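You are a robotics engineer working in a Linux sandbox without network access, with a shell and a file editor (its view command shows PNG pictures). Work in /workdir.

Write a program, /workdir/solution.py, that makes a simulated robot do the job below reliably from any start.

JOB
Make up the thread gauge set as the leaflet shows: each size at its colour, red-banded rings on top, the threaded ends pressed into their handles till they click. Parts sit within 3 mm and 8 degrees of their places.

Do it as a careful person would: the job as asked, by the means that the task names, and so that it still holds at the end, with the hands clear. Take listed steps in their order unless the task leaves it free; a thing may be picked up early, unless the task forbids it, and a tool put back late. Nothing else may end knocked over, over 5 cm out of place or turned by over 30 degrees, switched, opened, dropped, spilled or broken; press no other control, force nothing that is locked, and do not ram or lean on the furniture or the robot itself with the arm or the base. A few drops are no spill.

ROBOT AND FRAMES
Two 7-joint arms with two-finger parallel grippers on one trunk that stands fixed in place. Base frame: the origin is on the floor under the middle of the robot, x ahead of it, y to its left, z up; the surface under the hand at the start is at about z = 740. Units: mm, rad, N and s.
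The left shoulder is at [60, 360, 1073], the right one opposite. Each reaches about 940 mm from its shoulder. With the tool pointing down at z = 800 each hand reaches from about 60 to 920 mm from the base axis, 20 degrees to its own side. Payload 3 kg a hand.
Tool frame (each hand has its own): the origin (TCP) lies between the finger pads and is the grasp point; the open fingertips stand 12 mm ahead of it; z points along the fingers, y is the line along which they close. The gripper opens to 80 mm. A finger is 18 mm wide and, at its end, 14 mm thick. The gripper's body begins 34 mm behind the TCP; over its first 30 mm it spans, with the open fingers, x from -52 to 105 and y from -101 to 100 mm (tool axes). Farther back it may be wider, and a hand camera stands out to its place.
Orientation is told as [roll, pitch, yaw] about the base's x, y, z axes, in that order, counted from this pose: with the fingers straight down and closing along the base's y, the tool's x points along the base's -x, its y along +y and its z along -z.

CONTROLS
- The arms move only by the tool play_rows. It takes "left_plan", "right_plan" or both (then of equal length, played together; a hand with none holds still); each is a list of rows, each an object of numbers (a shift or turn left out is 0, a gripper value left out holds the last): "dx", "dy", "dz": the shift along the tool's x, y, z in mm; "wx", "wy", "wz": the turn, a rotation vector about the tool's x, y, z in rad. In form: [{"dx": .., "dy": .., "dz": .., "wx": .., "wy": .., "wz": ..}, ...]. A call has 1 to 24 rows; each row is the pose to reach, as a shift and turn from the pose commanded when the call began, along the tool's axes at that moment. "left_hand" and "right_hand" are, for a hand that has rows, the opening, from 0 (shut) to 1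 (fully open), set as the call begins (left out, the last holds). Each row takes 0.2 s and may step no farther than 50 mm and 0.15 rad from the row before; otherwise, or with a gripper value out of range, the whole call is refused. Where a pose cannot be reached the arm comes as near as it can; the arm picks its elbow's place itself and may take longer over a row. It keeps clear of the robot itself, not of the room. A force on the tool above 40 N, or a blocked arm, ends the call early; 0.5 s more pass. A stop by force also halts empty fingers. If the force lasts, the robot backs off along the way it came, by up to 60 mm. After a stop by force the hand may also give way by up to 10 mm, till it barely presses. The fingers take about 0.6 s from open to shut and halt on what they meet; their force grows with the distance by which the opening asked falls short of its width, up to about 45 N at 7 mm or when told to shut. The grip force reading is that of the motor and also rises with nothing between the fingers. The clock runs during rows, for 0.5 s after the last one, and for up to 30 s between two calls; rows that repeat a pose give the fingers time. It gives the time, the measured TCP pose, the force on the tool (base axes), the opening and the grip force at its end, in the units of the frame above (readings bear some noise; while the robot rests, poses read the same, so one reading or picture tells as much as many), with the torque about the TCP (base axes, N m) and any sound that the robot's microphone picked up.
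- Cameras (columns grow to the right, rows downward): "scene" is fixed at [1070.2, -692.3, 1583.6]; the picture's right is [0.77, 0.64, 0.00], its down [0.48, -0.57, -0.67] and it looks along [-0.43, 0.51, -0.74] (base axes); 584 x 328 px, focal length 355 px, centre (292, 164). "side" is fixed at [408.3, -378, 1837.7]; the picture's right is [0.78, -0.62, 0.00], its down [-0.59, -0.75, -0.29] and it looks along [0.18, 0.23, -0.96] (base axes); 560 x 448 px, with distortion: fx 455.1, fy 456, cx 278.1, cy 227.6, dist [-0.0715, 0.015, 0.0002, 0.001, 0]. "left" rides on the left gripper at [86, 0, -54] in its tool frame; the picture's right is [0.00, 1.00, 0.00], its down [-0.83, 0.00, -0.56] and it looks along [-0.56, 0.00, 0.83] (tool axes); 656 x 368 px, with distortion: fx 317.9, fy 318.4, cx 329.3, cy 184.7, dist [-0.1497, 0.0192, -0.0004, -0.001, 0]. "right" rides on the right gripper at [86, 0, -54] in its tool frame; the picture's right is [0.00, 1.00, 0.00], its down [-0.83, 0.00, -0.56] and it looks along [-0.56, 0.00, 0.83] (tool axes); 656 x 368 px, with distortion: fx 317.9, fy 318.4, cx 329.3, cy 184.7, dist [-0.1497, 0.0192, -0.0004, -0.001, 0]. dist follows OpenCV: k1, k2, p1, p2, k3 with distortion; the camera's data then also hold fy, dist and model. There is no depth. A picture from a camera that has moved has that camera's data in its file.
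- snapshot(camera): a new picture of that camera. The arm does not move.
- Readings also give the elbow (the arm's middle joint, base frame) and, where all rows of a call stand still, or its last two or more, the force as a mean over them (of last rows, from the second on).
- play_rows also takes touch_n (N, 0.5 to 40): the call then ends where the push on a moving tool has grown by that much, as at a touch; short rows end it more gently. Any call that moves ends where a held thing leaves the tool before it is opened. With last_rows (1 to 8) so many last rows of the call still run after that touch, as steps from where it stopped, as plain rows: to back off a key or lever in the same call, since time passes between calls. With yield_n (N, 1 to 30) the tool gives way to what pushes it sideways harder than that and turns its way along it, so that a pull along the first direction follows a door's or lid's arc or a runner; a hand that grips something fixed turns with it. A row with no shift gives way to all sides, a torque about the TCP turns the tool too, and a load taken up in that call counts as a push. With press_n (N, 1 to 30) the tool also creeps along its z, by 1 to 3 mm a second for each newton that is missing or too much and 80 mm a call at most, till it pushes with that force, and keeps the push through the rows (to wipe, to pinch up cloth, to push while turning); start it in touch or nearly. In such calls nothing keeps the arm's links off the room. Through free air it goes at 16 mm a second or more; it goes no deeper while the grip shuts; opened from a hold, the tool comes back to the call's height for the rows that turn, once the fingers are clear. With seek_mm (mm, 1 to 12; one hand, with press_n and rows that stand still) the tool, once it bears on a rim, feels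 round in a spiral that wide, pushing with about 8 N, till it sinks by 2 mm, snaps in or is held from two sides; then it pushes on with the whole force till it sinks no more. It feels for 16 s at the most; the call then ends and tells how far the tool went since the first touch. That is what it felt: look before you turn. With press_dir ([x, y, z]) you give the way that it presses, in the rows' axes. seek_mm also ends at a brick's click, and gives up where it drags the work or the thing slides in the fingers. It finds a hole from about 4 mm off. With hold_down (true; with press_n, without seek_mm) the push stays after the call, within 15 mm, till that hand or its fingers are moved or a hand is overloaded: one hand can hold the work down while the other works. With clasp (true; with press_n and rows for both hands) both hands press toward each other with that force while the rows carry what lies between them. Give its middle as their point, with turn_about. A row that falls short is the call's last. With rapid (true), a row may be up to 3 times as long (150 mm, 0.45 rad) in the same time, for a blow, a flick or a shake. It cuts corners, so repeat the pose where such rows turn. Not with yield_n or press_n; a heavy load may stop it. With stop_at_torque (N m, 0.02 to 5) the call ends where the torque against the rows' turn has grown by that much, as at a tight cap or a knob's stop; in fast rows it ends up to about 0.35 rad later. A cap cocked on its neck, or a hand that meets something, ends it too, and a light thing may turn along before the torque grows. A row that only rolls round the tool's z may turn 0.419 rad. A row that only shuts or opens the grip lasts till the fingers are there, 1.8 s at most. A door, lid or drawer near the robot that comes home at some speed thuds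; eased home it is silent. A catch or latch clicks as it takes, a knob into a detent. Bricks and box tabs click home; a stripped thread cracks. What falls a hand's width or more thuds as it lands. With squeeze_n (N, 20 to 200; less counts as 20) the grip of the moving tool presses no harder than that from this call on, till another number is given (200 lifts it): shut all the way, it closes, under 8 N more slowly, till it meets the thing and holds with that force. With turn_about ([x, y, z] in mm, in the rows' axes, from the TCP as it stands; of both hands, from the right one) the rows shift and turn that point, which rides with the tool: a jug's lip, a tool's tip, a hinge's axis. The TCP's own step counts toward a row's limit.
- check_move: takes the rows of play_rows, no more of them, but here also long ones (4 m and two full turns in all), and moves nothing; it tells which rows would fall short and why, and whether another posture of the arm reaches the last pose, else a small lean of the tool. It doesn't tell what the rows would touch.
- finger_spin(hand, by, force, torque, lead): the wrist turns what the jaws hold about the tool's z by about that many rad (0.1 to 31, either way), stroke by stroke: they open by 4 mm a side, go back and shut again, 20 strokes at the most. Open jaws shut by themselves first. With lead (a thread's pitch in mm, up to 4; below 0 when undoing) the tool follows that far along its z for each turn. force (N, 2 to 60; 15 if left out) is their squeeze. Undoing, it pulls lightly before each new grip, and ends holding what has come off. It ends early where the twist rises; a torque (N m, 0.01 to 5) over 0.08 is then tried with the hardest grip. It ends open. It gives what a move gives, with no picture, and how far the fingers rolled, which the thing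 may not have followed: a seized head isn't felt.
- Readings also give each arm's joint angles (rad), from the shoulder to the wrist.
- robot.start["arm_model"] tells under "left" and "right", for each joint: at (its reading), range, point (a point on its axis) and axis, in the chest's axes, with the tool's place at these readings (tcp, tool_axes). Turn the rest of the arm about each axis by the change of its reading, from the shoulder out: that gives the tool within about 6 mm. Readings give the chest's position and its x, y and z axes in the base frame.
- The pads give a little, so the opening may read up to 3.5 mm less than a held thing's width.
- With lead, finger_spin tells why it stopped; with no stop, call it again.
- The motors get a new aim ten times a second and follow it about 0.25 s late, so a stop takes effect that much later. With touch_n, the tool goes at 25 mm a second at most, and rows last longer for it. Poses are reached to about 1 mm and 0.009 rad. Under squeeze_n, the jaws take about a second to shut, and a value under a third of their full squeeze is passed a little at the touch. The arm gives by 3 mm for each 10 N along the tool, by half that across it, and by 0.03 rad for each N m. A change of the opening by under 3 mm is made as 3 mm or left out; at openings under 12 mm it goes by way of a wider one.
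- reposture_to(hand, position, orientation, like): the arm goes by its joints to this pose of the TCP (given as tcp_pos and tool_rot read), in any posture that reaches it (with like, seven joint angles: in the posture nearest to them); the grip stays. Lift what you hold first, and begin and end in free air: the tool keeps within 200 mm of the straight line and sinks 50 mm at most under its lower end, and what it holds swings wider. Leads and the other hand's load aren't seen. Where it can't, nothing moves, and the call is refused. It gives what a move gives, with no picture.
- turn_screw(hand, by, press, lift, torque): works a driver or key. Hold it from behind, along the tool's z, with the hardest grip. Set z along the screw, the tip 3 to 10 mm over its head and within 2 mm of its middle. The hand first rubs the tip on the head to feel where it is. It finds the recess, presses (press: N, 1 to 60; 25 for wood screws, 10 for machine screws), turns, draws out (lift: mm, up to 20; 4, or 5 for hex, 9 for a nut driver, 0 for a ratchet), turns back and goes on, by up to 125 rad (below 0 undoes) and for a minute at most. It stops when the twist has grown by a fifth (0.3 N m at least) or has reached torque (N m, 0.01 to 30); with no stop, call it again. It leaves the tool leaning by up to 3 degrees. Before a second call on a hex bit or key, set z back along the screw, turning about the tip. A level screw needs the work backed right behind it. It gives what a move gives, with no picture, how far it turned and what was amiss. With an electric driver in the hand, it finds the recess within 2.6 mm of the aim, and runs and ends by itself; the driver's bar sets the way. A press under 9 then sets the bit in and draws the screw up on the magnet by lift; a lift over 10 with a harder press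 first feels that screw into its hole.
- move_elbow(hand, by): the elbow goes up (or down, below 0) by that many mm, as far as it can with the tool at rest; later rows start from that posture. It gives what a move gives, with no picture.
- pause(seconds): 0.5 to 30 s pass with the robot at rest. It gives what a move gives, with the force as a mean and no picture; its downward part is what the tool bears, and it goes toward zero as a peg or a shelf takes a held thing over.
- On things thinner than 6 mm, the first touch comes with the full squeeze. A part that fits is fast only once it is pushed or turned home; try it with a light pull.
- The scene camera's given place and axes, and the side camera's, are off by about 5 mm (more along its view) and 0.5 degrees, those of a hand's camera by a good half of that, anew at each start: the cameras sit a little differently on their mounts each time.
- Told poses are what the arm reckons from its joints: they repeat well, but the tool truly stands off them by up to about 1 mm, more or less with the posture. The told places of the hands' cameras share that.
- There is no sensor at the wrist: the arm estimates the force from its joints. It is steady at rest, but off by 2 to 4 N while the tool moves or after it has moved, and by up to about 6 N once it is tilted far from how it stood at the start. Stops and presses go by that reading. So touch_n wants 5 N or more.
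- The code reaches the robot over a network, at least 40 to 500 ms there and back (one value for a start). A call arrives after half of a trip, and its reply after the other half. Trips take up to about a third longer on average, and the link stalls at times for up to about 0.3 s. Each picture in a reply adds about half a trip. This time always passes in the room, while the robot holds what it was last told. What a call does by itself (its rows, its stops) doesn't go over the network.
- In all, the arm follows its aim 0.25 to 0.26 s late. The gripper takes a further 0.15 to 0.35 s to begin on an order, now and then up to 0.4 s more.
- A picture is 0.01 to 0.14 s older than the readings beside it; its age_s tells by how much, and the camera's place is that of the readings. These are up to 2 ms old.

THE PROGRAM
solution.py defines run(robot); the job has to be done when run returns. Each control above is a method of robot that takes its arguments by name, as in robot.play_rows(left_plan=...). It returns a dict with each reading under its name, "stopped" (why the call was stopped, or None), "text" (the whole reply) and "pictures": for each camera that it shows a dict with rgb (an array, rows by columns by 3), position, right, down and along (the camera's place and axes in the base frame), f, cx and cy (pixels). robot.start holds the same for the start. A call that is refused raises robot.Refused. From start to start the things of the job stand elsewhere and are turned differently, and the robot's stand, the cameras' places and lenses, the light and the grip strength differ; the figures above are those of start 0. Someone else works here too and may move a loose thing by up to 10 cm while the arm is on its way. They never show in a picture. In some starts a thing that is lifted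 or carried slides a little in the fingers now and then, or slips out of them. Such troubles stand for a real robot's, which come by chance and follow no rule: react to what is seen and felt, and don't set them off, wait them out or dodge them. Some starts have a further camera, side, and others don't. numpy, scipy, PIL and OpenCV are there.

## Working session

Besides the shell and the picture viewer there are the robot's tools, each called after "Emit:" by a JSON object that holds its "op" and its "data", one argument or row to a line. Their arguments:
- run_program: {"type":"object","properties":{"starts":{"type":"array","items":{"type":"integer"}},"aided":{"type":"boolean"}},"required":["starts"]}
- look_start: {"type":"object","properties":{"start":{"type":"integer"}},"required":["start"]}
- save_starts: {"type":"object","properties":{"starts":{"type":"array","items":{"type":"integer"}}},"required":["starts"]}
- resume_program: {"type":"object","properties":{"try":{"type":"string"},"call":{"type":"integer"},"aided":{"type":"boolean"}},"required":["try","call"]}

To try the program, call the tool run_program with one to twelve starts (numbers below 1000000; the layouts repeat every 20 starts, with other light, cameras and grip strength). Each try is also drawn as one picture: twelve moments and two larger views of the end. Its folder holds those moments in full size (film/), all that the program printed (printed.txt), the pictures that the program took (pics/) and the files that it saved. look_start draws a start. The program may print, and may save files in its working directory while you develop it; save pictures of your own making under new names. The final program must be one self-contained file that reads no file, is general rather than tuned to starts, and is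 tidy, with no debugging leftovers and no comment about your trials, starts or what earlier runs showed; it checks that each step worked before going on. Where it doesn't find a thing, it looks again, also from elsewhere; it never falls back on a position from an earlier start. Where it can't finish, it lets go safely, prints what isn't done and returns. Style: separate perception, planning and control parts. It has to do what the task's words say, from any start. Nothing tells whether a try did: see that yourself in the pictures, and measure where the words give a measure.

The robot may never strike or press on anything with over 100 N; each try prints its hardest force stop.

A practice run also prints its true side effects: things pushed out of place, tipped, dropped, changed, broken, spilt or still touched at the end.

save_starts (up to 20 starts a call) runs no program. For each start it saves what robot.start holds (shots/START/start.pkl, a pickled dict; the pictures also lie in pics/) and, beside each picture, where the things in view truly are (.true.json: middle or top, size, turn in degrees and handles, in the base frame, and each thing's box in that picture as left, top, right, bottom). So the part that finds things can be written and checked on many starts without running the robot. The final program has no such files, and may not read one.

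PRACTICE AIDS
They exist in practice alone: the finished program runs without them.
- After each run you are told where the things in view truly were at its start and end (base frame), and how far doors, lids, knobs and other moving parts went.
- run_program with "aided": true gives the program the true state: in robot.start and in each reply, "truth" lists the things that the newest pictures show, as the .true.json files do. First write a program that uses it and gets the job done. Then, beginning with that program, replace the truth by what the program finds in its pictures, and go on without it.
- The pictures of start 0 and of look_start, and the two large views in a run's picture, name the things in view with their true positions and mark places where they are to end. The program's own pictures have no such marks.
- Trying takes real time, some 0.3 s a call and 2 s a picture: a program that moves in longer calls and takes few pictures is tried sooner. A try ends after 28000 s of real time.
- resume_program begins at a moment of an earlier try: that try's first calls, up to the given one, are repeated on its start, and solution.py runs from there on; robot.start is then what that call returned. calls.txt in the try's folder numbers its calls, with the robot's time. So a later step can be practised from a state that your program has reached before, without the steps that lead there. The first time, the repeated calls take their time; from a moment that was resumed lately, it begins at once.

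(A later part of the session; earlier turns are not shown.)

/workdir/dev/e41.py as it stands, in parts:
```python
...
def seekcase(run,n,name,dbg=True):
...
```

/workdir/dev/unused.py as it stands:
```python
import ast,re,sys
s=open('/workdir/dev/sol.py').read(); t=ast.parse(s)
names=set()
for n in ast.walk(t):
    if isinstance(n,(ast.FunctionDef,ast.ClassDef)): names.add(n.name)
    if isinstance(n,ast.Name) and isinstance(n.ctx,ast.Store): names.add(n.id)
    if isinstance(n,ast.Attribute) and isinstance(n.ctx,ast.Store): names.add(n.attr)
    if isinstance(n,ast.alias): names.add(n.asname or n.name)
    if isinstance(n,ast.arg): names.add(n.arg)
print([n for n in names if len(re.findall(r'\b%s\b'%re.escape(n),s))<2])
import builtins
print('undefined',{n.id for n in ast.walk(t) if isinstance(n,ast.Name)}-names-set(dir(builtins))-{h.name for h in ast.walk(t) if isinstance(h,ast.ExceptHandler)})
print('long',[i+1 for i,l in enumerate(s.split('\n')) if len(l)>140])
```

```bash
cd /workdir && cat dev/e41.py && ls src dev && wc -l src/*.py && cat build.sh
```

```text
from r import *
import re
def seekcase(run,n,name,dbg=True):
    N=numbers(run); ks=[k for k in N if k>=n][:2]; V=[view(run,k) for k in ks]; t=V[1].R['truth'][name]; c=np.array(t['centre']); sc=scene_of(V[1]); p=named(sc,name); p.setbacks=1
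    F=[]; so=share_out
    def spy(found): F[:]=found; return so(found)
    globals_=Scene.search.__globals__; globals_['share_out']=spy
    centre=V[0].eye+V[0].camera.rot[:,2]*260
    sc.refit_stand(V); sc.search(V,[p],centre,np.array([180,180])); globals_['share_out']=so
    print(run,ks,name,'true',sc.stand.local(c).round(),t['tilt'],'->',p.pose and ((p.pose.pos-c).round(1),round(np.degrees(tilt_of(p.pose)))))
    if dbg: print('     ',[(round(float(f.merit),2),int(np.linalg.norm(f.pose.pos-c)),round(np.degrees(tilt_of(f.pose)))) for f in sorted(F,key=lambda f:-f.merit)[:5]])
if __name__=='__main__':
    for run in [r for r in RUNS if int(r[:3])>=17]:
        L=open('/workdir/runs/%s/log.txt'%run).read().split('\n'); N=numbers(run); seen=set()
        for l in L:
            if m:=re.search(r'^(\d+) \d+ +SEEK (M\d+ (no-)?go ring)',l):
                if m[2] in seen: continue
                seen.add(m[2]); ks=[k for k in N if k<=int(m[1])][-2:]; seekcase(run,ks[0],m[2])
dev:
__pycache__
ba.py
both.sh
cam.py
chk.py
ctx.sh
d.py
e1.py
e10.py
e11.py
e12.py
e13.py
e14.py
e15.py
e16.py
e17.py
e18.py
e19.py
e2.py
e20.py
e21.py
e22.py
e23.py
e24.py
e25.py
e26.py
e27.py
e28.py
e29.py
e3.py
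e30.py
e31.py
e32.py
e33.py
e34.py
e35.py
e36.py
e37.py
e38.py
e4.py
e40.py
e41.py
e42.py
e43.py
e44.py
e45.py
e5.py
e6.py
e7.py
e8.py
e9.py
ed.py
edges.py
mem.sh
mont.py
newend.py
old_gleam.py
probe.py
r.py
sol.py
t0.py
t_drop.py
t_end.py
t_end2.py
t_log.py
t_only.py
t_survey.py
t_tip.py
unused.py

src:
00_head.py
10_geometry.py
12_solids.py
14_models.py
19_colour.py
20_view.py
24_fit.py
25_gleam.py
26_search.py
28_scene.py
40_chain.py
42_terrain.py
44_grasps.py
46_planner.py
60_arm.py
70_hands.py
80_job.py
    15 src/00_head.py
   103 src/10_geometry.py
    83 src/12_solids.py
   143 src/14_models.py
    20 src/19_colour.py
    89 src/20_view.py
   149 src/24_fit.py
   102 src/25_gleam.py
   272 src/26_search.py
   216 src/28_scene.py
    72 src/40_chain.py
    76 src/42_terrain.py
   101 src/44_grasps.py
   215 src/46_planner.py
   123 src/60_arm.py
   257 src/70_hands.py
   225 src/80_job.py
  2261 total
#!/bin/bash
cd /workdir; python3 - "$@" <<'P'
import glob,sys
s='\n\n'.join(open(f).read().strip('\n')+'\n' for f in sorted(glob.glob('src/*.py')))
open('dev/sol.py','w').write(s)
if len(sys.argv)>1:
    extra='' if sys.argv[1]=='final' else '\n\n'+open(sys.argv[1]).read()
    open('solution.py','w').write(s+extra)
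P
```

```bash
cd /workdir && ./build.sh final && cd dev && timeout 550 python3 -c "
from e41 import *
seekcase('024_start0',146,'M20 no-go ring')
"; cd ..; python3 dev/unused.py
```

```text
024_start0 [146, 148] M20 no-go ring true [-13. -48. 816.] 6 -> (array([-0.1, -0.1, -0.4]), 6)
      [(0.47, 0, 6), (-0.09, 14, 0), (-0.14, 51, 2), (-0.14, 51, 2), (-0.23, 34, 180)]
['__add__', '__mul__']
undefined set()
long []
```

```bash
cd /workdir && sed -n 1,700p solution.py
```

```text
"""Makes up the thread gauge set in the leaflet's order: go rings, no-go rings, handles, ends.

Perception fits models of the stand and the parts to the hand cameras' pictures.
Planning picks views, grasps and placings that the arm reaches and that keep clear of the rest.
Control moves the arms, feels for contact, and checks each step before the next one.
Units are mm, rad and N, in the base frame unless a name says otherwise.
"""

from dataclasses import dataclass, replace

import cv2
import numpy as np
from scipy import ndimage
from scipy.optimize import linear_sum_assignment
from scipy.spatial.transform import Rotation


# ======================================================================================
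# Geometry
# ======================================================================================

UP = np.array([0.0, 0.0, 1.0])
TOOL_DOWN = FLIP = np.diag([-1.0, 1.0, -1.0])


def unit(v):
    v = np.asarray(v, float)
    return v / (np.linalg.norm(v, axis=-1, keepdims=True) + 1e-12)


def turn(rotvec):
    """Rotation matrices of rotation vectors."""
    rotvec = np.asarray(rotvec, float)
    return Rotation.from_rotvec(rotvec.reshape(-1, 3)).as_matrix().reshape(rotvec.shape + (3,))


def rotvec_of(rot):
    return Rotation.from_matrix(rot.reshape(-1, 3, 3)).as_rotvec().reshape(rot.shape[:-1])


def turn_z(angle):
    return turn(np.asarray(angle, float)[..., None] * UP)


def heading(angle):
    """Level unit vectors at these azimuths."""
    angle = np.asarray(angle, float)
    return np.stack([np.cos(angle), np.sin(angle), np.zeros_like(angle)], -1)


def wrap(angle, period=2 * np.pi):
    return (angle + period / 2) % period - period / 2


def swing(a, b):
    """Rotation vectors of the shortest turns from the directions a to b."""
    axis = np.cross(a, b)
    angle = np.arctan2(np.linalg.norm(axis, axis=-1), np.sum(a * b, -1))
    return unit(axis) * angle[..., None]


def frame(z, x):
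    """Rotation matrices with this z axis and an x axis as near to x as can be."""
    z, x = np.broadcast_arrays(unit(z), np.asarray(x, float))
    y = unit(np.cross(z, x))
    return np.stack([np.cross(y, z), y, z], -1)


def apply(rot, v):
    return np.einsum("...ij,...j->...i", rot, v)


def lean_and_yaw(rot):
    """Splits tool orientations into a yaw of the tool pointing down, followed by a lean."""
    lean = swing(-UP, rot[..., 2])
    flat = turn(-lean) @ rot @ TOOL_DOWN
    return lean, np.arctan2(flat[..., 1, 0], flat[..., 0, 0])


def oriented(lean, yaw):
    return turn(lean) @ turn_z(yaw) @ TOOL_DOWN


@dataclass(eq=False)
class Pose:
    """A position and an orientation, or arrays of them."""

    pos: np.ndarray
    rot: np.ndarray

    def world(self, points):
        return np.asarray(points, float) @ self.rot.T + self.pos

    def local(self, points):
        return (np.asarray(points, float) - self.pos) @ self.rot

    def shifted(self, shift):
        return Pose(self.pos + shift, self.rot)

    def __mul__(self, other):
        return Pose(self.pos + apply(self.rot, other.pos), self.rot @ other.rot)

    def __getitem__(self, index):
        return Pose(self.pos[index], self.rot[index])

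    def inverse(self):
        return Pose(-self.pos @ self.rot, self.rot.T)


def stacked(poses):
    return Pose(np.array([pose.pos for pose in poses]), np.array([pose.rot for pose in poses]))


def combinations(*choices):
    """Arrays that together run through all combinations of the choices."""
    return [grid.ravel() for grid in np.meshgrid(*choices, indexing="ij")]


def tilt_of(pose):
    return np.arccos(np.clip(pose.rot[..., 2, 2], -1, 1))


class Prism:
    """A convex piece of one colour, upright in its body's frame."""

    def __init__(self, corners, low, high, colour):
        self.corners, self.low, self.high, self.colour = np.array(corners, float), low, high, colour
        self.sides = np.roll(self.corners, -1, 0) - self.corners
        outward = unit(self.sides[:, ::-1] * [1, -1])
        self.normals = np.r_[np.c_[outward, np.zeros(len(outward))], [UP, -UP]]
        self.offsets = np.r_[(outward * self.corners).sum(1), high, -low]

    def depth(self, eye, rays):
        """How far along each ray the piece is met (inf where it is missed)."""
        rate = rays @ self.normals.T + 1e-12
        cross = (self.offsets - eye @ self.normals.T) / rate
        enter = np.where(rate < 0, cross, 0).max(1)
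        return np.where(enter < np.where(rate > 0, cross, np.inf).min(1), enter, np.inf)

    def clearance(self, points):
        """About how far the points lie outside the piece."""
        return (points @ self.normals.T - self.offsets).max(-1)

    def vertices(self):
        return np.array([(x, y, z) for x, y in self.corners for z in (self.low, self.high)])

    def rim(self, spacing):
        """Points round the cross-section, and the way along it at each."""
        counts = np.ceil(np.linalg.norm(self.sides, axis=1) / spacing).astype(int)
        side = np.repeat(np.arange(len(counts)), counts)
        share = np.concatenate([(np.arange(count) + 0.5) / count for count in counts])
        return self.corners[side] + share[:, None] * self.sides[side], unit(self.sides[side])

    def skin(self, spacing):
        """Points all over the piece's faces."""
        rim = np.r_[self.corners, self.rim(spacing)[0]]
        heights = np.linspace(self.low, self.high, int(np.ceil((self.high - self.low) / spacing)) + 1)
        flat = np.transpose(combinations(*map(np.arange, self.corners.min(0) + spacing / 2, self.corners.max(0), [spacing] * 2)))
        flat = flat[(flat @ self.normals[:-2, :2].T < self.offsets[:-2]).all(1)]
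        layers = [(rim, z) for z in heights] + [(flat, self.low), (flat, self.high)]
        return np.concatenate([np.c_[points, np.full(len(points), z)] for points, z in layers])

    def edges(self, eye, spacing):
        """Points on the rims and on the flanks' outline as seen from eye, and their tangents."""
        flat, along = self.rim(spacing)
        levels = (self.low, self.high) if self.high - self.low > 0.5 else (self.high,)
        points = [np.c_[flat, np.full(len(flat), z)] for z in levels]
        tangents = [np.c_[along, np.zeros(len(flat))]] * len(levels)
        facing = self.normals[:-2] @ eye > self.offsets[:-2]
        count = int((self.high - self.low) / spacing + 0.5)
        heights = self.low + (self.high - self.low) * (np.arange(count) + 0.5) / max(count, 1)
        for corner in self.corners[facing != np.roll(facing, 1)]:
            points.append(np.c_[np.tile(corner, (count, 1)), heights])
            tangents.append(np.tile(UP, (count, 1)))
        return np.concatenate(points), np.concatenate(tangents)


def column(width, low, high, colour, sides=None, at=(0, 0)):
    """A regular prism, this wide across its flats; round unless its sides are counted."""
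    sides = sides or 4 * max(4, round(width / 5))
    corners = heading((np.arange(sides) + 0.5) * 2 * np.pi / sides)[:, :2]
    return Prism(corners * width / 2 / np.cos(np.pi / sides) + at, low, high, colour)


def slab(xs, ys, low, high, colour):
    (x0, x1), (y0, y1) = sorted(xs), sorted(ys)
    return Prism([(x0, y0), (x1, y0), (x1, y1), (x0, y1)], low, high, colour)


@dataclass
class Body:
    pieces: list
    pose: Pose

    def cast(self, eye, rays):
        """The depth and the colour of what each ray meets first."""
        eye, rays = self.pose.local(eye), rays @ self.pose.rot
        depths = np.array([piece.depth(eye, rays) for piece in self.pieces])
        depth = depths.min(0)
        colours = np.array([piece.colour for piece in self.pieces])[depths.argmin(0)]
        return depth, np.where(np.isfinite(depth), colours, ANY)

    def clearance(self, points):
        points = self.pose.local(points)
        return np.min([piece.clearance(points) for piece in self.pieces], 0)


# ======================================================================================
# What the things look like
# ======================================================================================

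YELLOW, GREEN, BLUE, PURPLE, RED, DARK, ORANGE, STEEL, DULL, ANY = range(10)
SIZES = (12, 16, 20, 24)
KINDS = ("go ring", "no-go ring", "handle", "end")

TABLE_Z, MAT_Z, BLOCK_Z, STAND_Z = 740.0, 752.0, 769.0, 778.0
MAT_HALF, STAND_HALF = np.array([130.0, 400.0]), np.array([66.5, 146.0])
COLUMN_Y = (113.2, 50.0, -21.1, -99.2)
PATCH_X, PEG_X, HOLE_X = -57.8, -18.6, 42.0
HOLE_DEPTH, SHANK_LENGTH, SOCKET_DEPTH, UNPRESSED, BLOCK_FLOOR_Z = 15.0, 14.0, 15.0, 4.5, 753.5
LEAFLET_WIDTH, LEAFLET_LENGTH, LEAFLET_LEAN = 420.0, 305.0, np.radians(28)
HANDLE_BLOCKS = ((95, 275), (95, 205), (95, -275), (95, -205))
END_BLOCKS = ((45, 365), (-40, 365), (45, -365), (-40, -365))


def peg_height(index):
    return 22.0 + 3 * index


def face(width, z, colour, layer, **options):
    """A mark on a top face; later layers cover earlier ones."""
    return column(width, z, z + 0.02 * layer, colour, **options)


def stand_pieces():
    pieces = [slab((-66.5, 66.5), (-146, 146), MAT_Z, STAND_Z, DULL)]
    for i, (size, y) in enumerate(zip(SIZES, COLUMN_Y)):
        pieces += [slab((PATCH_X - 6, PATCH_X + 6), (y - 18, y + 18), STAND_Z, STAND_Z + 0.02, i),
                   face(size + 1.2, STAND_Z, DARK, 1, at=(HOLE_X, y)),
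                   column(0.8 * size, STAND_Z, STAND_Z + peg_height(i), DULL, at=(PEG_X, y))]
    return pieces


def mat_pieces():
    pieces = [slab(MAT_HALF[0] * np.array([-1, 1]), MAT_HALF[1] * np.array([-1, 1]), TABLE_Z, MAT_Z, DULL)]
    for size, handle_at, end_at in zip(SIZES, HANDLE_BLOCKS, END_BLOCKS):
        for at, hole, width in ((handle_at, size + 0.8, size + 16.6), (end_at, 0.56 * size + 0.9, 0.56 * size + 18.9)):
            pieces += [column(width, MAT_Z, BLOCK_Z, DULL, 4, at), face(hole, BLOCK_Z, DARK, 1, at=at)]
    for x in (-1, 1):
        for y in (-1, 1):
            pieces += [slab((67 * x, 73 * x), (127 * y, 153 * y), MAT_Z, MAT_Z + 10, DULL),
                       slab((48 * x, 73 * x), (147 * y, 153 * y), MAT_Z, MAT_Z + 10, DULL)]
    return pieces


def leaflet_body(foot):
    """The leaflet's panel, leaning back from the middle of its front edge."""
    panel = slab((0, 4), (-LEAFLET_WIDTH / 2 - 3, LEAFLET_WIDTH / 2 + 3), 0, LEAFLET_LENGTH, DULL)
    return Body([panel], foot * Pose(np.array([0, 0, 4.0]), turn([0, LEAFLET_LEAN, 0])))


class Part:
    """One of the sixteen parts. Its frame has the origin in its middle and z upward as it is to sit."""

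    def __init__(self, kind, index):
        self.kind, self.index, self.size = kind, index, SIZES[index]
        self.name = f"M{self.size} {kind}"
        self.pose, self.views, self.last_seen = None, [], None
        self.placed = self.squared = self.clicked = False
        self.failed_grasps, self.false_places, self.setbacks = [], [], 0
        if kind == "handle":
            self.width, self.length, self.stem = self.size + 5.0, 75.0, self.size - 1.0
        elif kind == "end":
            self.width, self.length, self.stem = float(self.size), 33 + self.size / 2, 0.56 * self.size
        else:
            self.width = (37.0, 44.0, 52.3, 57.3)[index]
            self.length = 14.0 + 2 * index if kind == "go ring" else 11.0 + index
        self.is_ring = kind.endswith("ring")
        self.pieces = self.shape()

    def shape(self):
        top, size, shank = self.length / 2, self.size, 0.56 * self.size
        if self.kind == "handle":
            return [column(size - 1, -top, 15 - top, STEEL), column(self.width, 15 - top, 19 - top, RED),
                    column(self.width, 19 - top, top, self.index, 6), face(shank + 1, top, DARK, 1)]
        if self.kind == "end":
            return [column(shank, -top, SHANK_LENGTH - top, STEEL), column(0.94 * size, SHANK_LENGTH - top, top - 2, STEEL),
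                    column(0.86 * size, top - 2, top, STEEL), face(0.88 * size - 2.8, top, self.index, 1)]
        bore = max(0.84 * size + 1.1, 12.2)
        faces = [(self.width, STEEL)] if self.kind == "go ring" else [(self.width, RED), (self.width - 5.2, STEEL)]
        faces += [(0.84 * size + 8.3, self.index), (bore, DARK)]
        underside = [column(self.width, -top - 0.02, -top, STEEL), column(bore, -top - 0.04, -top, DARK)]
        return [column(self.width, -top, top, DULL), *underside] + [face(w, top, c, n + 1) for n, (w, c) in enumerate(faces)]

    def body(self, pose=None):
        return Body(self.pieces, pose or self.pose)

    def put(self, pose, views=()):
        """Notes its pose and the views that show it there."""
        self.pose, self.views, self.last_seen = pose, list(views), pose.pos

    def forget(self):
        self.pose, self.views = None, []

    def distrust(self, tools):
        """A cost for tool poses, in the part's frame, that are like grasps which have failed."""
        costs = np.zeros(len(tools.pos))
        for failed in self.failed_grasps:
            apart = np.linalg.norm(rotvec_of(tools.rot @ failed.rot.T), axis=1) / 0.3 + np.linalg.norm(tools.pos - failed.pos, axis=1) / 12
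            costs += 3 * np.exp(-apart ** 2)
        return costs

    def entry(self):
        """How far it goes down from first meeting its peg or hole until the hand leaves it."""
        if self.is_ring:
            return STAND_Z + peg_height(self.index) - (self.seat()[2] - self.length / 2)
        return HOLE_DEPTH if self.kind == "handle" else SOCKET_DEPTH - UNPRESSED

    def seat(self):
        """Where its middle is to be, in the stand's frame."""
        if self.is_ring:
            x, bottom = PEG_X, STAND_Z + (0 if self.kind == "go ring" else Part("go ring", self.index).length)
        else:
            x, bottom = HOLE_X, STAND_Z - HOLE_DEPTH + (0 if self.kind == "handle" else 75 - SOCKET_DEPTH)
        return np.array([x, COLUMN_Y[self.index], bottom + self.length / 2])


FINGER = [Prism([(0, 11.5), (0, -6), (15.5, -6), (15, 11.5)], -9.3, 9.3, DULL),
          Prism([(3, -6), (12, -36), (29, -36), (27, -22), (15.5, -6)], -10.5, 10.5, DULL)]

PALM = [slab((-22, 22), (-101, 101), -56, -34, DULL), slab((-33, 33), (-101, 101), -100, -56, DULL),
        slab((-52, -20), (-16, 16), -76, -42, DULL), slab((70, 105), (-16, 16), -80, -45, DULL),
        slab((20, 105), (-16, 16), -105, -62, DULL), column(100, -115, -100, DULL),
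        column(180, -160, -115, DULL, 12), column(140, -270, -160, DULL, 8)]
CAMERA = Pose(np.array([86.0, 0, -54]), frame([-0.56, 0, 0.83], [0, 1, 0]))


def fingertip_drop(tilt):
    """How far below the TCP the fingers reach when the tool is tilted about their closing line."""
    return 11.5 * np.cos(tilt) + 9.3 * np.abs(np.sin(tilt)) + 0.6


def finger_frames(tool, gap):
    """For each finger: x outward from its pad, y along the tool's z, z across."""
    return {s: tool * Pose(np.array([0, s * gap / 2, 0]), np.array([[0, 0, s], [s, 0, 0], [0, 1.0, 0]])) for s in (-1, 1)}


def pad_face(side):
    """The black face of a finger's pad that the hand's camera sees."""
    return [slab((0, 9.6), (-5.6, 9.45), 9 * side - 0.01, 9 * side + 0.01, DARK)]
< truncated lines 351-445 >
...   light = logs.mean(-1)
            steel = np.clip(0.65 * tint(rgb, STEEL) + 0.4, 0, 1) * np.clip((light - 3.9) / 0.4, 0, 1)
            vivid = cv2.GaussianBlur(3 * logs - 2 * light[..., None], (0, 0), 0.7)
            grain = ((cv2.Sobel(vivid, -1, 1, 0) + 1j * cv2.Sobel(vivid, -1, 0, 1)) ** 2).mean(-1) / 64
            grain /= np.abs(grain) + 0.05 * np.sqrt(np.abs(grain)) + 1e-4
            grain = cv2.GaussianBlur(np.dstack([grain.real, grain.imag]).astype(np.float32), (0, 0), 0.8)
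            self.cached_sheen = (255 * np.clip(np.dstack([steel, (light - 3.3) / 2.3, grain / 2 + 0.5]), 0, 1)).astype(np.uint8)
        return self.cached_sheen

    def plan(self, image, origin, across, down, size):
        """One of the view's images as it falls on a plane, with a pixel for each step across and down."""
        warp = self.lens @ self.camera.rot.T @ np.c_[across, down, origin - self.eye]
        return cv2.warpPerspective(image, warp, size, flags=cv2.INTER_LINEAR | cv2.WARP_INVERSE_MAP)

    def finger_colour(self):
        """The colour of the fingers' grey stems, as the camera renders it."""
        spots = np.mgrid[4:14:1.0, -18:-13:1.0, 9:10].reshape(3, -1).T
        points = np.concatenate([pad.pose.world(spots * [1, 1, np.sign(pad.pieces[0].low)]) for pad in self.pads])
        return np.median(cv2.remap(self.rgb, self.project(points)[None].astype(np.float32), None, cv2.INTER_LINEAR)[0], 0)


# ======================================================================================
# Perception: fitting a body's edges to pictures
# ======================================================================================

class Outline:
    """The edges of a body that a view shows past some screens, and where the picture has them."""

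    def __init__(self, body, view, screens, reach):
        self.view = view
        self.trace(body, screens)
        if len(self.points):
            self.search(reach)

    def trace(self, body, screens):
        view = self.view
        eye = body.pose.local(view.eye)
        pixel = np.linalg.norm(eye) / view.focal
        spacing = max(2.0, 3.5 * pixel)
        points, tangents = map(np.concatenate, zip(*(p.edges(eye, spacing) for p in body.pieces if p.colour != DULL)))
        points, tangents = body.pose.world(points), tangents @ body.pose.rot.T
        inside = view.shows(points)
        points, tangents = points[inside], tangents[inside]
        far = np.linalg.norm(points - view.eye, axis=1)
        aside = np.cross(tangents, unit(points - view.eye))
        keep = np.linalg.norm(aside, axis=1) > 0.3
        aside = unit(aside)
        (depth_a, a), (depth_b, b) = (body.cast(view.eye, unit(points + s * aside - view.eye)) for s in (-0.2, 0.2))
        keep &= (a != b) & (np.minimum(a, b) < DULL) & (np.minimum(depth_a, depth_b) > far - 2)
        for screen in screens:
            for s in (-2 * pixel, 2 * pixel):
                keep[keep] = screen.cast(view.eye, unit((points + s * aside - view.eye)[keep]))[0] > far[keep] - 1
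        self.points, tangents, outward = points[keep], tangents[keep], (aside * np.sign(b - a)[:, None])[keep]
        self.inner, self.outer = np.minimum(a, b)[keep], np.maximum(a, b)[keep]
        self.pixels = view.project(self.points)
        normals = unit((view.project(self.points + 0.1 * tangents) - self.pixels)[:, ::-1] * [1, -1])
        self.normals = normals * np.sign(((view.project(self.points + 0.1 * outward) - self.pixels) * normals).sum(1))[:, None]

    def search(self, reach):
        """Looks along each normal for the sharpest step from the inner colour to the outer one."""
        steps = np.arange(-reach - 2, reach + 2.01, 0.5)
        rgb = self.view.colours(self.pixels[:, None] + steps[None, :, None] * self.normals[:, None])
        self.shades = np.zeros((2, *rgb.shape[:2]))
        for shade, colours in zip(self.shades, (self.inner, self.outer)):
            for colour in set(colours[colours < DULL]):
                shade[colours == colour] = tint(rgb[colours == colour], colour)
        inner, outer = np.clip(self.shades, -0.7, 3)
        before, after = slice(None, -8), slice(8, None)
        change = (inner[:, before] - inner[:, after]) + (outer[:, after] - outer[:, before])
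        gate = np.clip(change / 0.6, 0, 1) * np.clip(inner[:, before] + 0.6, 0, 1)
        slope = np.linalg.norm(rgb[:, 5:-3] - rgb[:, 3:-5], axis=2)
        steps = steps[4:-4]
        merit = np.sqrt(slope) * (gate + 0.03) / (1 + (steps / (1.5 * reach)) ** 2)
        best, row = np.clip(merit.argmax(1), 1, len(steps) - 2), np.arange(len(rgb))
        a, b, c = merit[row, best - 1], merit[row, best], merit[row, best + 1]
        self.misses = steps[best] + 0.25 * np.clip((a - c) / np.minimum(a - 2 * b + c, -1e-6), -2, 2)
        self.trust = gate[row, best] * np.clip(slope[row, best] / 12, 0, 1) * (b >= a) * (b >= c)

    def rates(self):
        """How far each edge point moves along its normal for each mm that it is shifted."""
        seen = self.view.camera.local(self.points)
        rates = np.c_[self.normals, -(self.normals * seen[:, :2]).sum(1) / seen[:, 2]]
        return (rates * self.view.focal / seen[:, 2:]) @ self.view.camera.rot.T

    def weights(self, reach):
        return self.trust / (1 + (self.misses / (0.3 * reach)) ** 2)


def outlines(body, views, screens, reach):
    found = (Outline(body, view, [*view.fingers, *screens], reach) for view in views)
    return [outline for outline in found if len(outline.points)]


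def twist_rates(rates, levers):
    return np.c_[rates, np.cross(levers, rates)]


def offset(pose, guess):
    """The shift and turn from guess to pose, in base axes."""
    return np.r_[pose.pos - guess.pos, rotvec_of(pose.rot @ guess.rot.T)]


def stiffness(shifts, turns, axes=np.eye(3)):
    """How firmly a guess holds, from how far it may be off along and about these axes."""
    scaled = np.kron(np.eye(2), axes) / np.r_[shifts, turns]
    return scaled @ scaled.T


def align(body, views, held, reaches=(6, 4, 2.5, 1.5, 1.5), screens=()):
    """The pose, near the body's own, at which its edges fit the views best."""
    pose = body.pose
    for reach in reaches:
        normal, right = held.copy(), -held @ offset(pose, body.pose)
        for outline in outlines(Body(body.pieces, pose), views, screens, reach):
            rates = twist_rates(outline.rates(), outline.points - pose.pos)
            weighted = rates.T * outline.weights(reach) / (0.7 * reach) ** 2
            normal, right = normal + weighted @ rates, right + weighted @ outline.misses
        step = np.linalg.solve(normal, right)
        pose = Pose(pose.pos + step[:3], turn(step[3:]) @ pose.rot)
    return pose


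def agreement(body, views, screens=()):
    """From 0 to 1, how well the views bear out the body's edges, colour by colour."""
    found = outlines(body, views, screens, 2.0)
    if not found:
        return 0.0
    colours = np.concatenate([outline.inner for outline in found])
    met = np.concatenate([outline.trust / (1 + (outline.misses / 1.3) ** 4) for outline in found])
    groups = [met[colours == colour] for colour in set(colours)]
    return np.average([group.mean() for group in groups], weights=[len(group) ** 0.5 for group in groups])


def pad_shift(views):
    """The shift of the views' camera, along its own axes, at which the fingers' black pads stand out best."""
    view = views[0]
    dark = np.mean([np.clip(tint(one.rgb, DARK), 0, 1) for one in views], 0, np.float32)
    shifts = np.transpose(combinations(np.arange(-7, 7.1, 0.7), np.arange(-7, 7.1, 0.7), np.arange(-14, 14.1, 1.4)))
    contrast = 0
    for pad in view.pads:
        rim, along = pad.pieces[0].rim(1.5)
        for side in (-1, 1):
            spots = np.c_[rim + side * 0.8 * along[:, ::-1] * [-1, 1], np.full(len(rim), pad.pieces[0].high)]
            pixels = view.project(pad.pose.world(spots) - (shifts @ view.camera.rot.T)[:, None]).astype(np.float32)
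            contrast = contrast + side * cv2.remap(dark, pixels, None, cv2.INTER_LINEAR).sum(1)
    return shifts[contrast.argmax()]


def calibrate(fixture, views):
    """Finds how the views' camera sits on its hand, from the fingers and a level fixture, and the fixture's pose."""
    pose, told = fixture.pose, views[0].arm.mount
    mount = Pose(told.world(pad_shift(views)), told.rot)
    held = 1 / np.array([50, 50, 1.0, 0.1, 4, 4, 4, 0.005, 0.005, 0.005]) ** 2
    for reach in (9, 7, 5, 3, 2, 2):
        strayed = told.inverse() * mount
        normal, right = np.diag(held), -held * np.r_[0, 0, pose.pos[2], 0, strayed.pos, rotvec_of(strayed.rot)]
        for view in views:
            view.place(mount)
        pads = [Outline(pad, view, (), min(reach, 4)) for view in views for pad in view.pads]
        for outline in pads + outlines(Body(fixture.pieces, pose), views, (), reach):
            rates, camera = outline.rates(), outline.view.camera
            rates = np.c_[twist_rates(rates, outline.points - pose.pos)[:, [0, 1, 2, 5]] * (outline not in pads),
                          -twist_rates(rates @ camera.rot, camera.local(outline.points))]
            weighted = rates.T * outline.weights(reach) / 2.0 ** 2
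            normal, right = normal + weighted @ rates, right + weighted @ outline.misses
        step = np.linalg.solve(normal, right)
        pose, mount = Pose(pose.pos + step[:3], turn_z(step[3]) @ pose.rot), mount * Pose(step[4:7], turn(step[7:]))
    for view in views:
        view.place(mount)
    return pose, mount


# ======================================================================================
# Perception: fitting a threaded end, whose flanks mirror what lies around it
# ======================================================================================

def standardised(values, noise):
    values = values - values.mean(-1, keepdims=True)
    return values / np.sqrt((values ** 2).sum(-1, keepdims=True) + noise ** 2 * values.shape[-1])


def grain_of(mask):
    """The strength and doubled angle of a mask's edges, as complex numbers."""
    down, right = np.gradient(cv2.GaussianBlur(mask.astype(np.float32), (0, 0), 0.6))
    slope = (right + 1j * down).ravel()
    return slope ** 2 / (np.abs(slope) + 1e-6)


class Likeness:
    """What a view should show of an end at about a pose.

    The steel is grey where it mirrors the ceiling, and lighter on the shank and the cap's rim than on the thread.
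    Each zone is compared with the picture's greyness and lightness, and each edge with its grain.
    """

    STEP, BAND, SHADE = 1.2, 4.5, 2.5
    # Zones: thread and polished steel, each mirroring the ceiling or the floor; the cap; the shade around.
    GREY = np.array([0.01, -0.01, 0.57, -0.18, -0.16, -0.34])
    LIGHT = np.array([-0.11, -0.29, 0.22, -0.25, -0.05, 0.11])
    COLOUR = 0.14
    # Edges: the flanks, the tips, the thread's bounds, the cap, the thread's ridges.
    GRAIN = np.array([0.42, 1.14, 0.2, -0.08, 0.14])

    def __init__(self, end, pose, view, screens):
        self.view, self.colour = view, cv2.extractChannel(view.layers(), end.index)
        pixel = np.linalg.norm(pose.pos - view.eye) / view.focal
        corners = view.project(pose.world(np.concatenate([piece.vertices() for piece in end.pieces])))
        low, high = corners.min(0) - self.BAND / pixel, corners.max(0) + self.BAND / pixel
        step = max(self.STEP / pixel, 1.0, (high - low).max() / 70)
        pixels = np.dstack(np.meshgrid(*map(np.arange, low, high, [step] * 2)))
        self.grid, rays = pixels.shape[:2], view.rays(pixels.reshape(-1, 2))
        depth, colours = end.body(pose).cast(view.eye, rays)
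        inside = np.isfinite(depth)
        away, nearest = ndimage.distance_transform_edt(~inside.reshape(self.grid), return_indices=True)
        away, depth = away.ravel() * step * pixel, depth.reshape(self.grid)[tuple(nearest)].ravel()
        points = view.eye + rays * depth[:, None]
        zones, edges = self.divide(end, pose, rays, pose.local(points), inside, colours == end.index)
        keep = (away < self.BAND) & view.shows(points)
        for screen in [*view.fingers, *screens]:
            keep[keep] = screen.cast(view.eye, rays[keep])[0] > depth[keep] - 1
        self.shown = (keep & inside).sum() / inside.sum()
        keep[0] |= not keep.any()
        self.points = pose.local(points[keep])
        self.zones = standardised(np.r_[zones, [~inside & (away < self.SHADE)]][:, keep], 0.14).T.astype(np.float32)
        self.edges = (edges[:, keep].T / (np.abs(edges[:, keep]).sum(1) + 0.01 * keep.sum())).astype(np.complex64)

    def divide(self, end, pose, rays, points, inside, cap):
        """Each sample's share in the zones of the end itself, and the grain that each edge gives it."""
        half = end.length / 2
        levels = np.array([-half, SHANK_LENGTH - half, half - 2, half])
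        on_face = np.abs(points[:, 2:] - levels).min(1) < 0.05
        normals = np.where(on_face[:, None], UP, unit(points * [1, 1, 0])) @ pose.rot.T
        skyward = np.clip((rays[:, 2] - 2 * (rays * normals).sum(1) * normals[:, 2] + 0.25) / 0.7, 0, 1)
        thread = inside & ~on_face & (points[:, 2] > levels[1]) & (points[:, 2] < levels[2])
        polished = inside & ~thread & ~cap
        zones = [thread * skyward, thread * (1 - skyward), polished * skyward, polished * (1 - skyward), cap]
        along = (unit(np.diff(self.view.project(pose.world([-UP, UP])), axis=0)[0]) @ [1, 1j]) ** 2
        rim, bounds, disc = (grain_of(mask.reshape(self.grid)) for mask in (inside, thread, cap))
        sideways = 0.5 - 0.5 * np.real(rim * np.conj(along)) / (np.abs(rim) + 1e-9)
        return np.array(zones), np.array([rim * sideways, rim * (1 - sideways), bounds * (np.abs(rim) < 0.05), disc, 0.3 * thread * along])

    def rate(self, poses):
        """How well the end explains the view at each of these poses."""
        pixels = self.view.project(poses.pos[:, None] + self.points @ poses.rot.transpose(0, 2, 1)).astype(np.float32)
        steel, light, real, imaginary = cv2.split(cv2.remap(self.view.sheen(), pixels, None, cv2.INTER_LINEAR) / np.float32(255))
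        colour = cv2.remap(self.colour, pixels, None, cv2.INTER_LINEAR) / np.float32(255)
        grain = 2 * real - 1 - 1j * (2 * imaginary - 1)
        return (standardised(steel, 0.1) @ self.zones @ self.GREY + standardised(light, 0.03) @ self.zones @ self.LIGHT
                + standardised(colour, 0.08) @ self.zones[:, 4] * self.COLOUR + np.real(grain @ self.edges) @ self.GRAIN)


def align_end(end, guess, views, held, screens=(), rounds=9):
    """The pose, near a guess that holds this firmly, at which an end explains the views best, and how well."""
    firmness, directions = np.linalg.eigh(held + 1e4 * np.outer(*[np.r_[0, 0, 0, guess.rot[:, 2]]] * 2))
    freedoms = 0.4 * (directions / np.sqrt(firmness)).T
    freedoms = freedoms[np.linalg.norm(freedoms * [1, 1, 1, 15, 15, 15], axis=1) > 0.45]
```

```bash
cd /workdir && cp solution.py v/ctx8a.py && tail -30 solution.py && md5sum solution.py && free -m && df -h /workdir
```

```text
                    part.placed, part.setbacks = False, part.setbacks + 1
                part = self.scene.below(part)

    def work(self):
        while self.next_part():
            while part := self.next_part():
                try:
                    self.put_in_place(part)
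                except Setback as setback:
                    print(f"{part.name}: {setback}.")
                    self.recover(part)
            self.inspect()

    def run(self):
        self.survey()
        if self.scene.stand is None:
            print("Not done: the stand wasn't found, so no part is in its place.")
            return
        try:
            self.work()
        finally:
            self.empty_hand()
            for arm in self.rig.arms:
                self.hands.park(arm)
            left = [part.name for part in self.scene.loose_parts()]
            print("Not done: " + ", ".join(left) + "." if left else "The set is made up.")


def run(robot):
    Job(robot).run()
f2f2bd052d0faad734f0b1143a189373  solution.py
               total        used        free      shared  buff/cache   available
Mem:            3984         392        3416          13         440        3591
Swap:              0           0           0
Filesystem      Size  Used Avail Use% Mounted on
/dev/vda        252G  9.7G   72G  12% /
```

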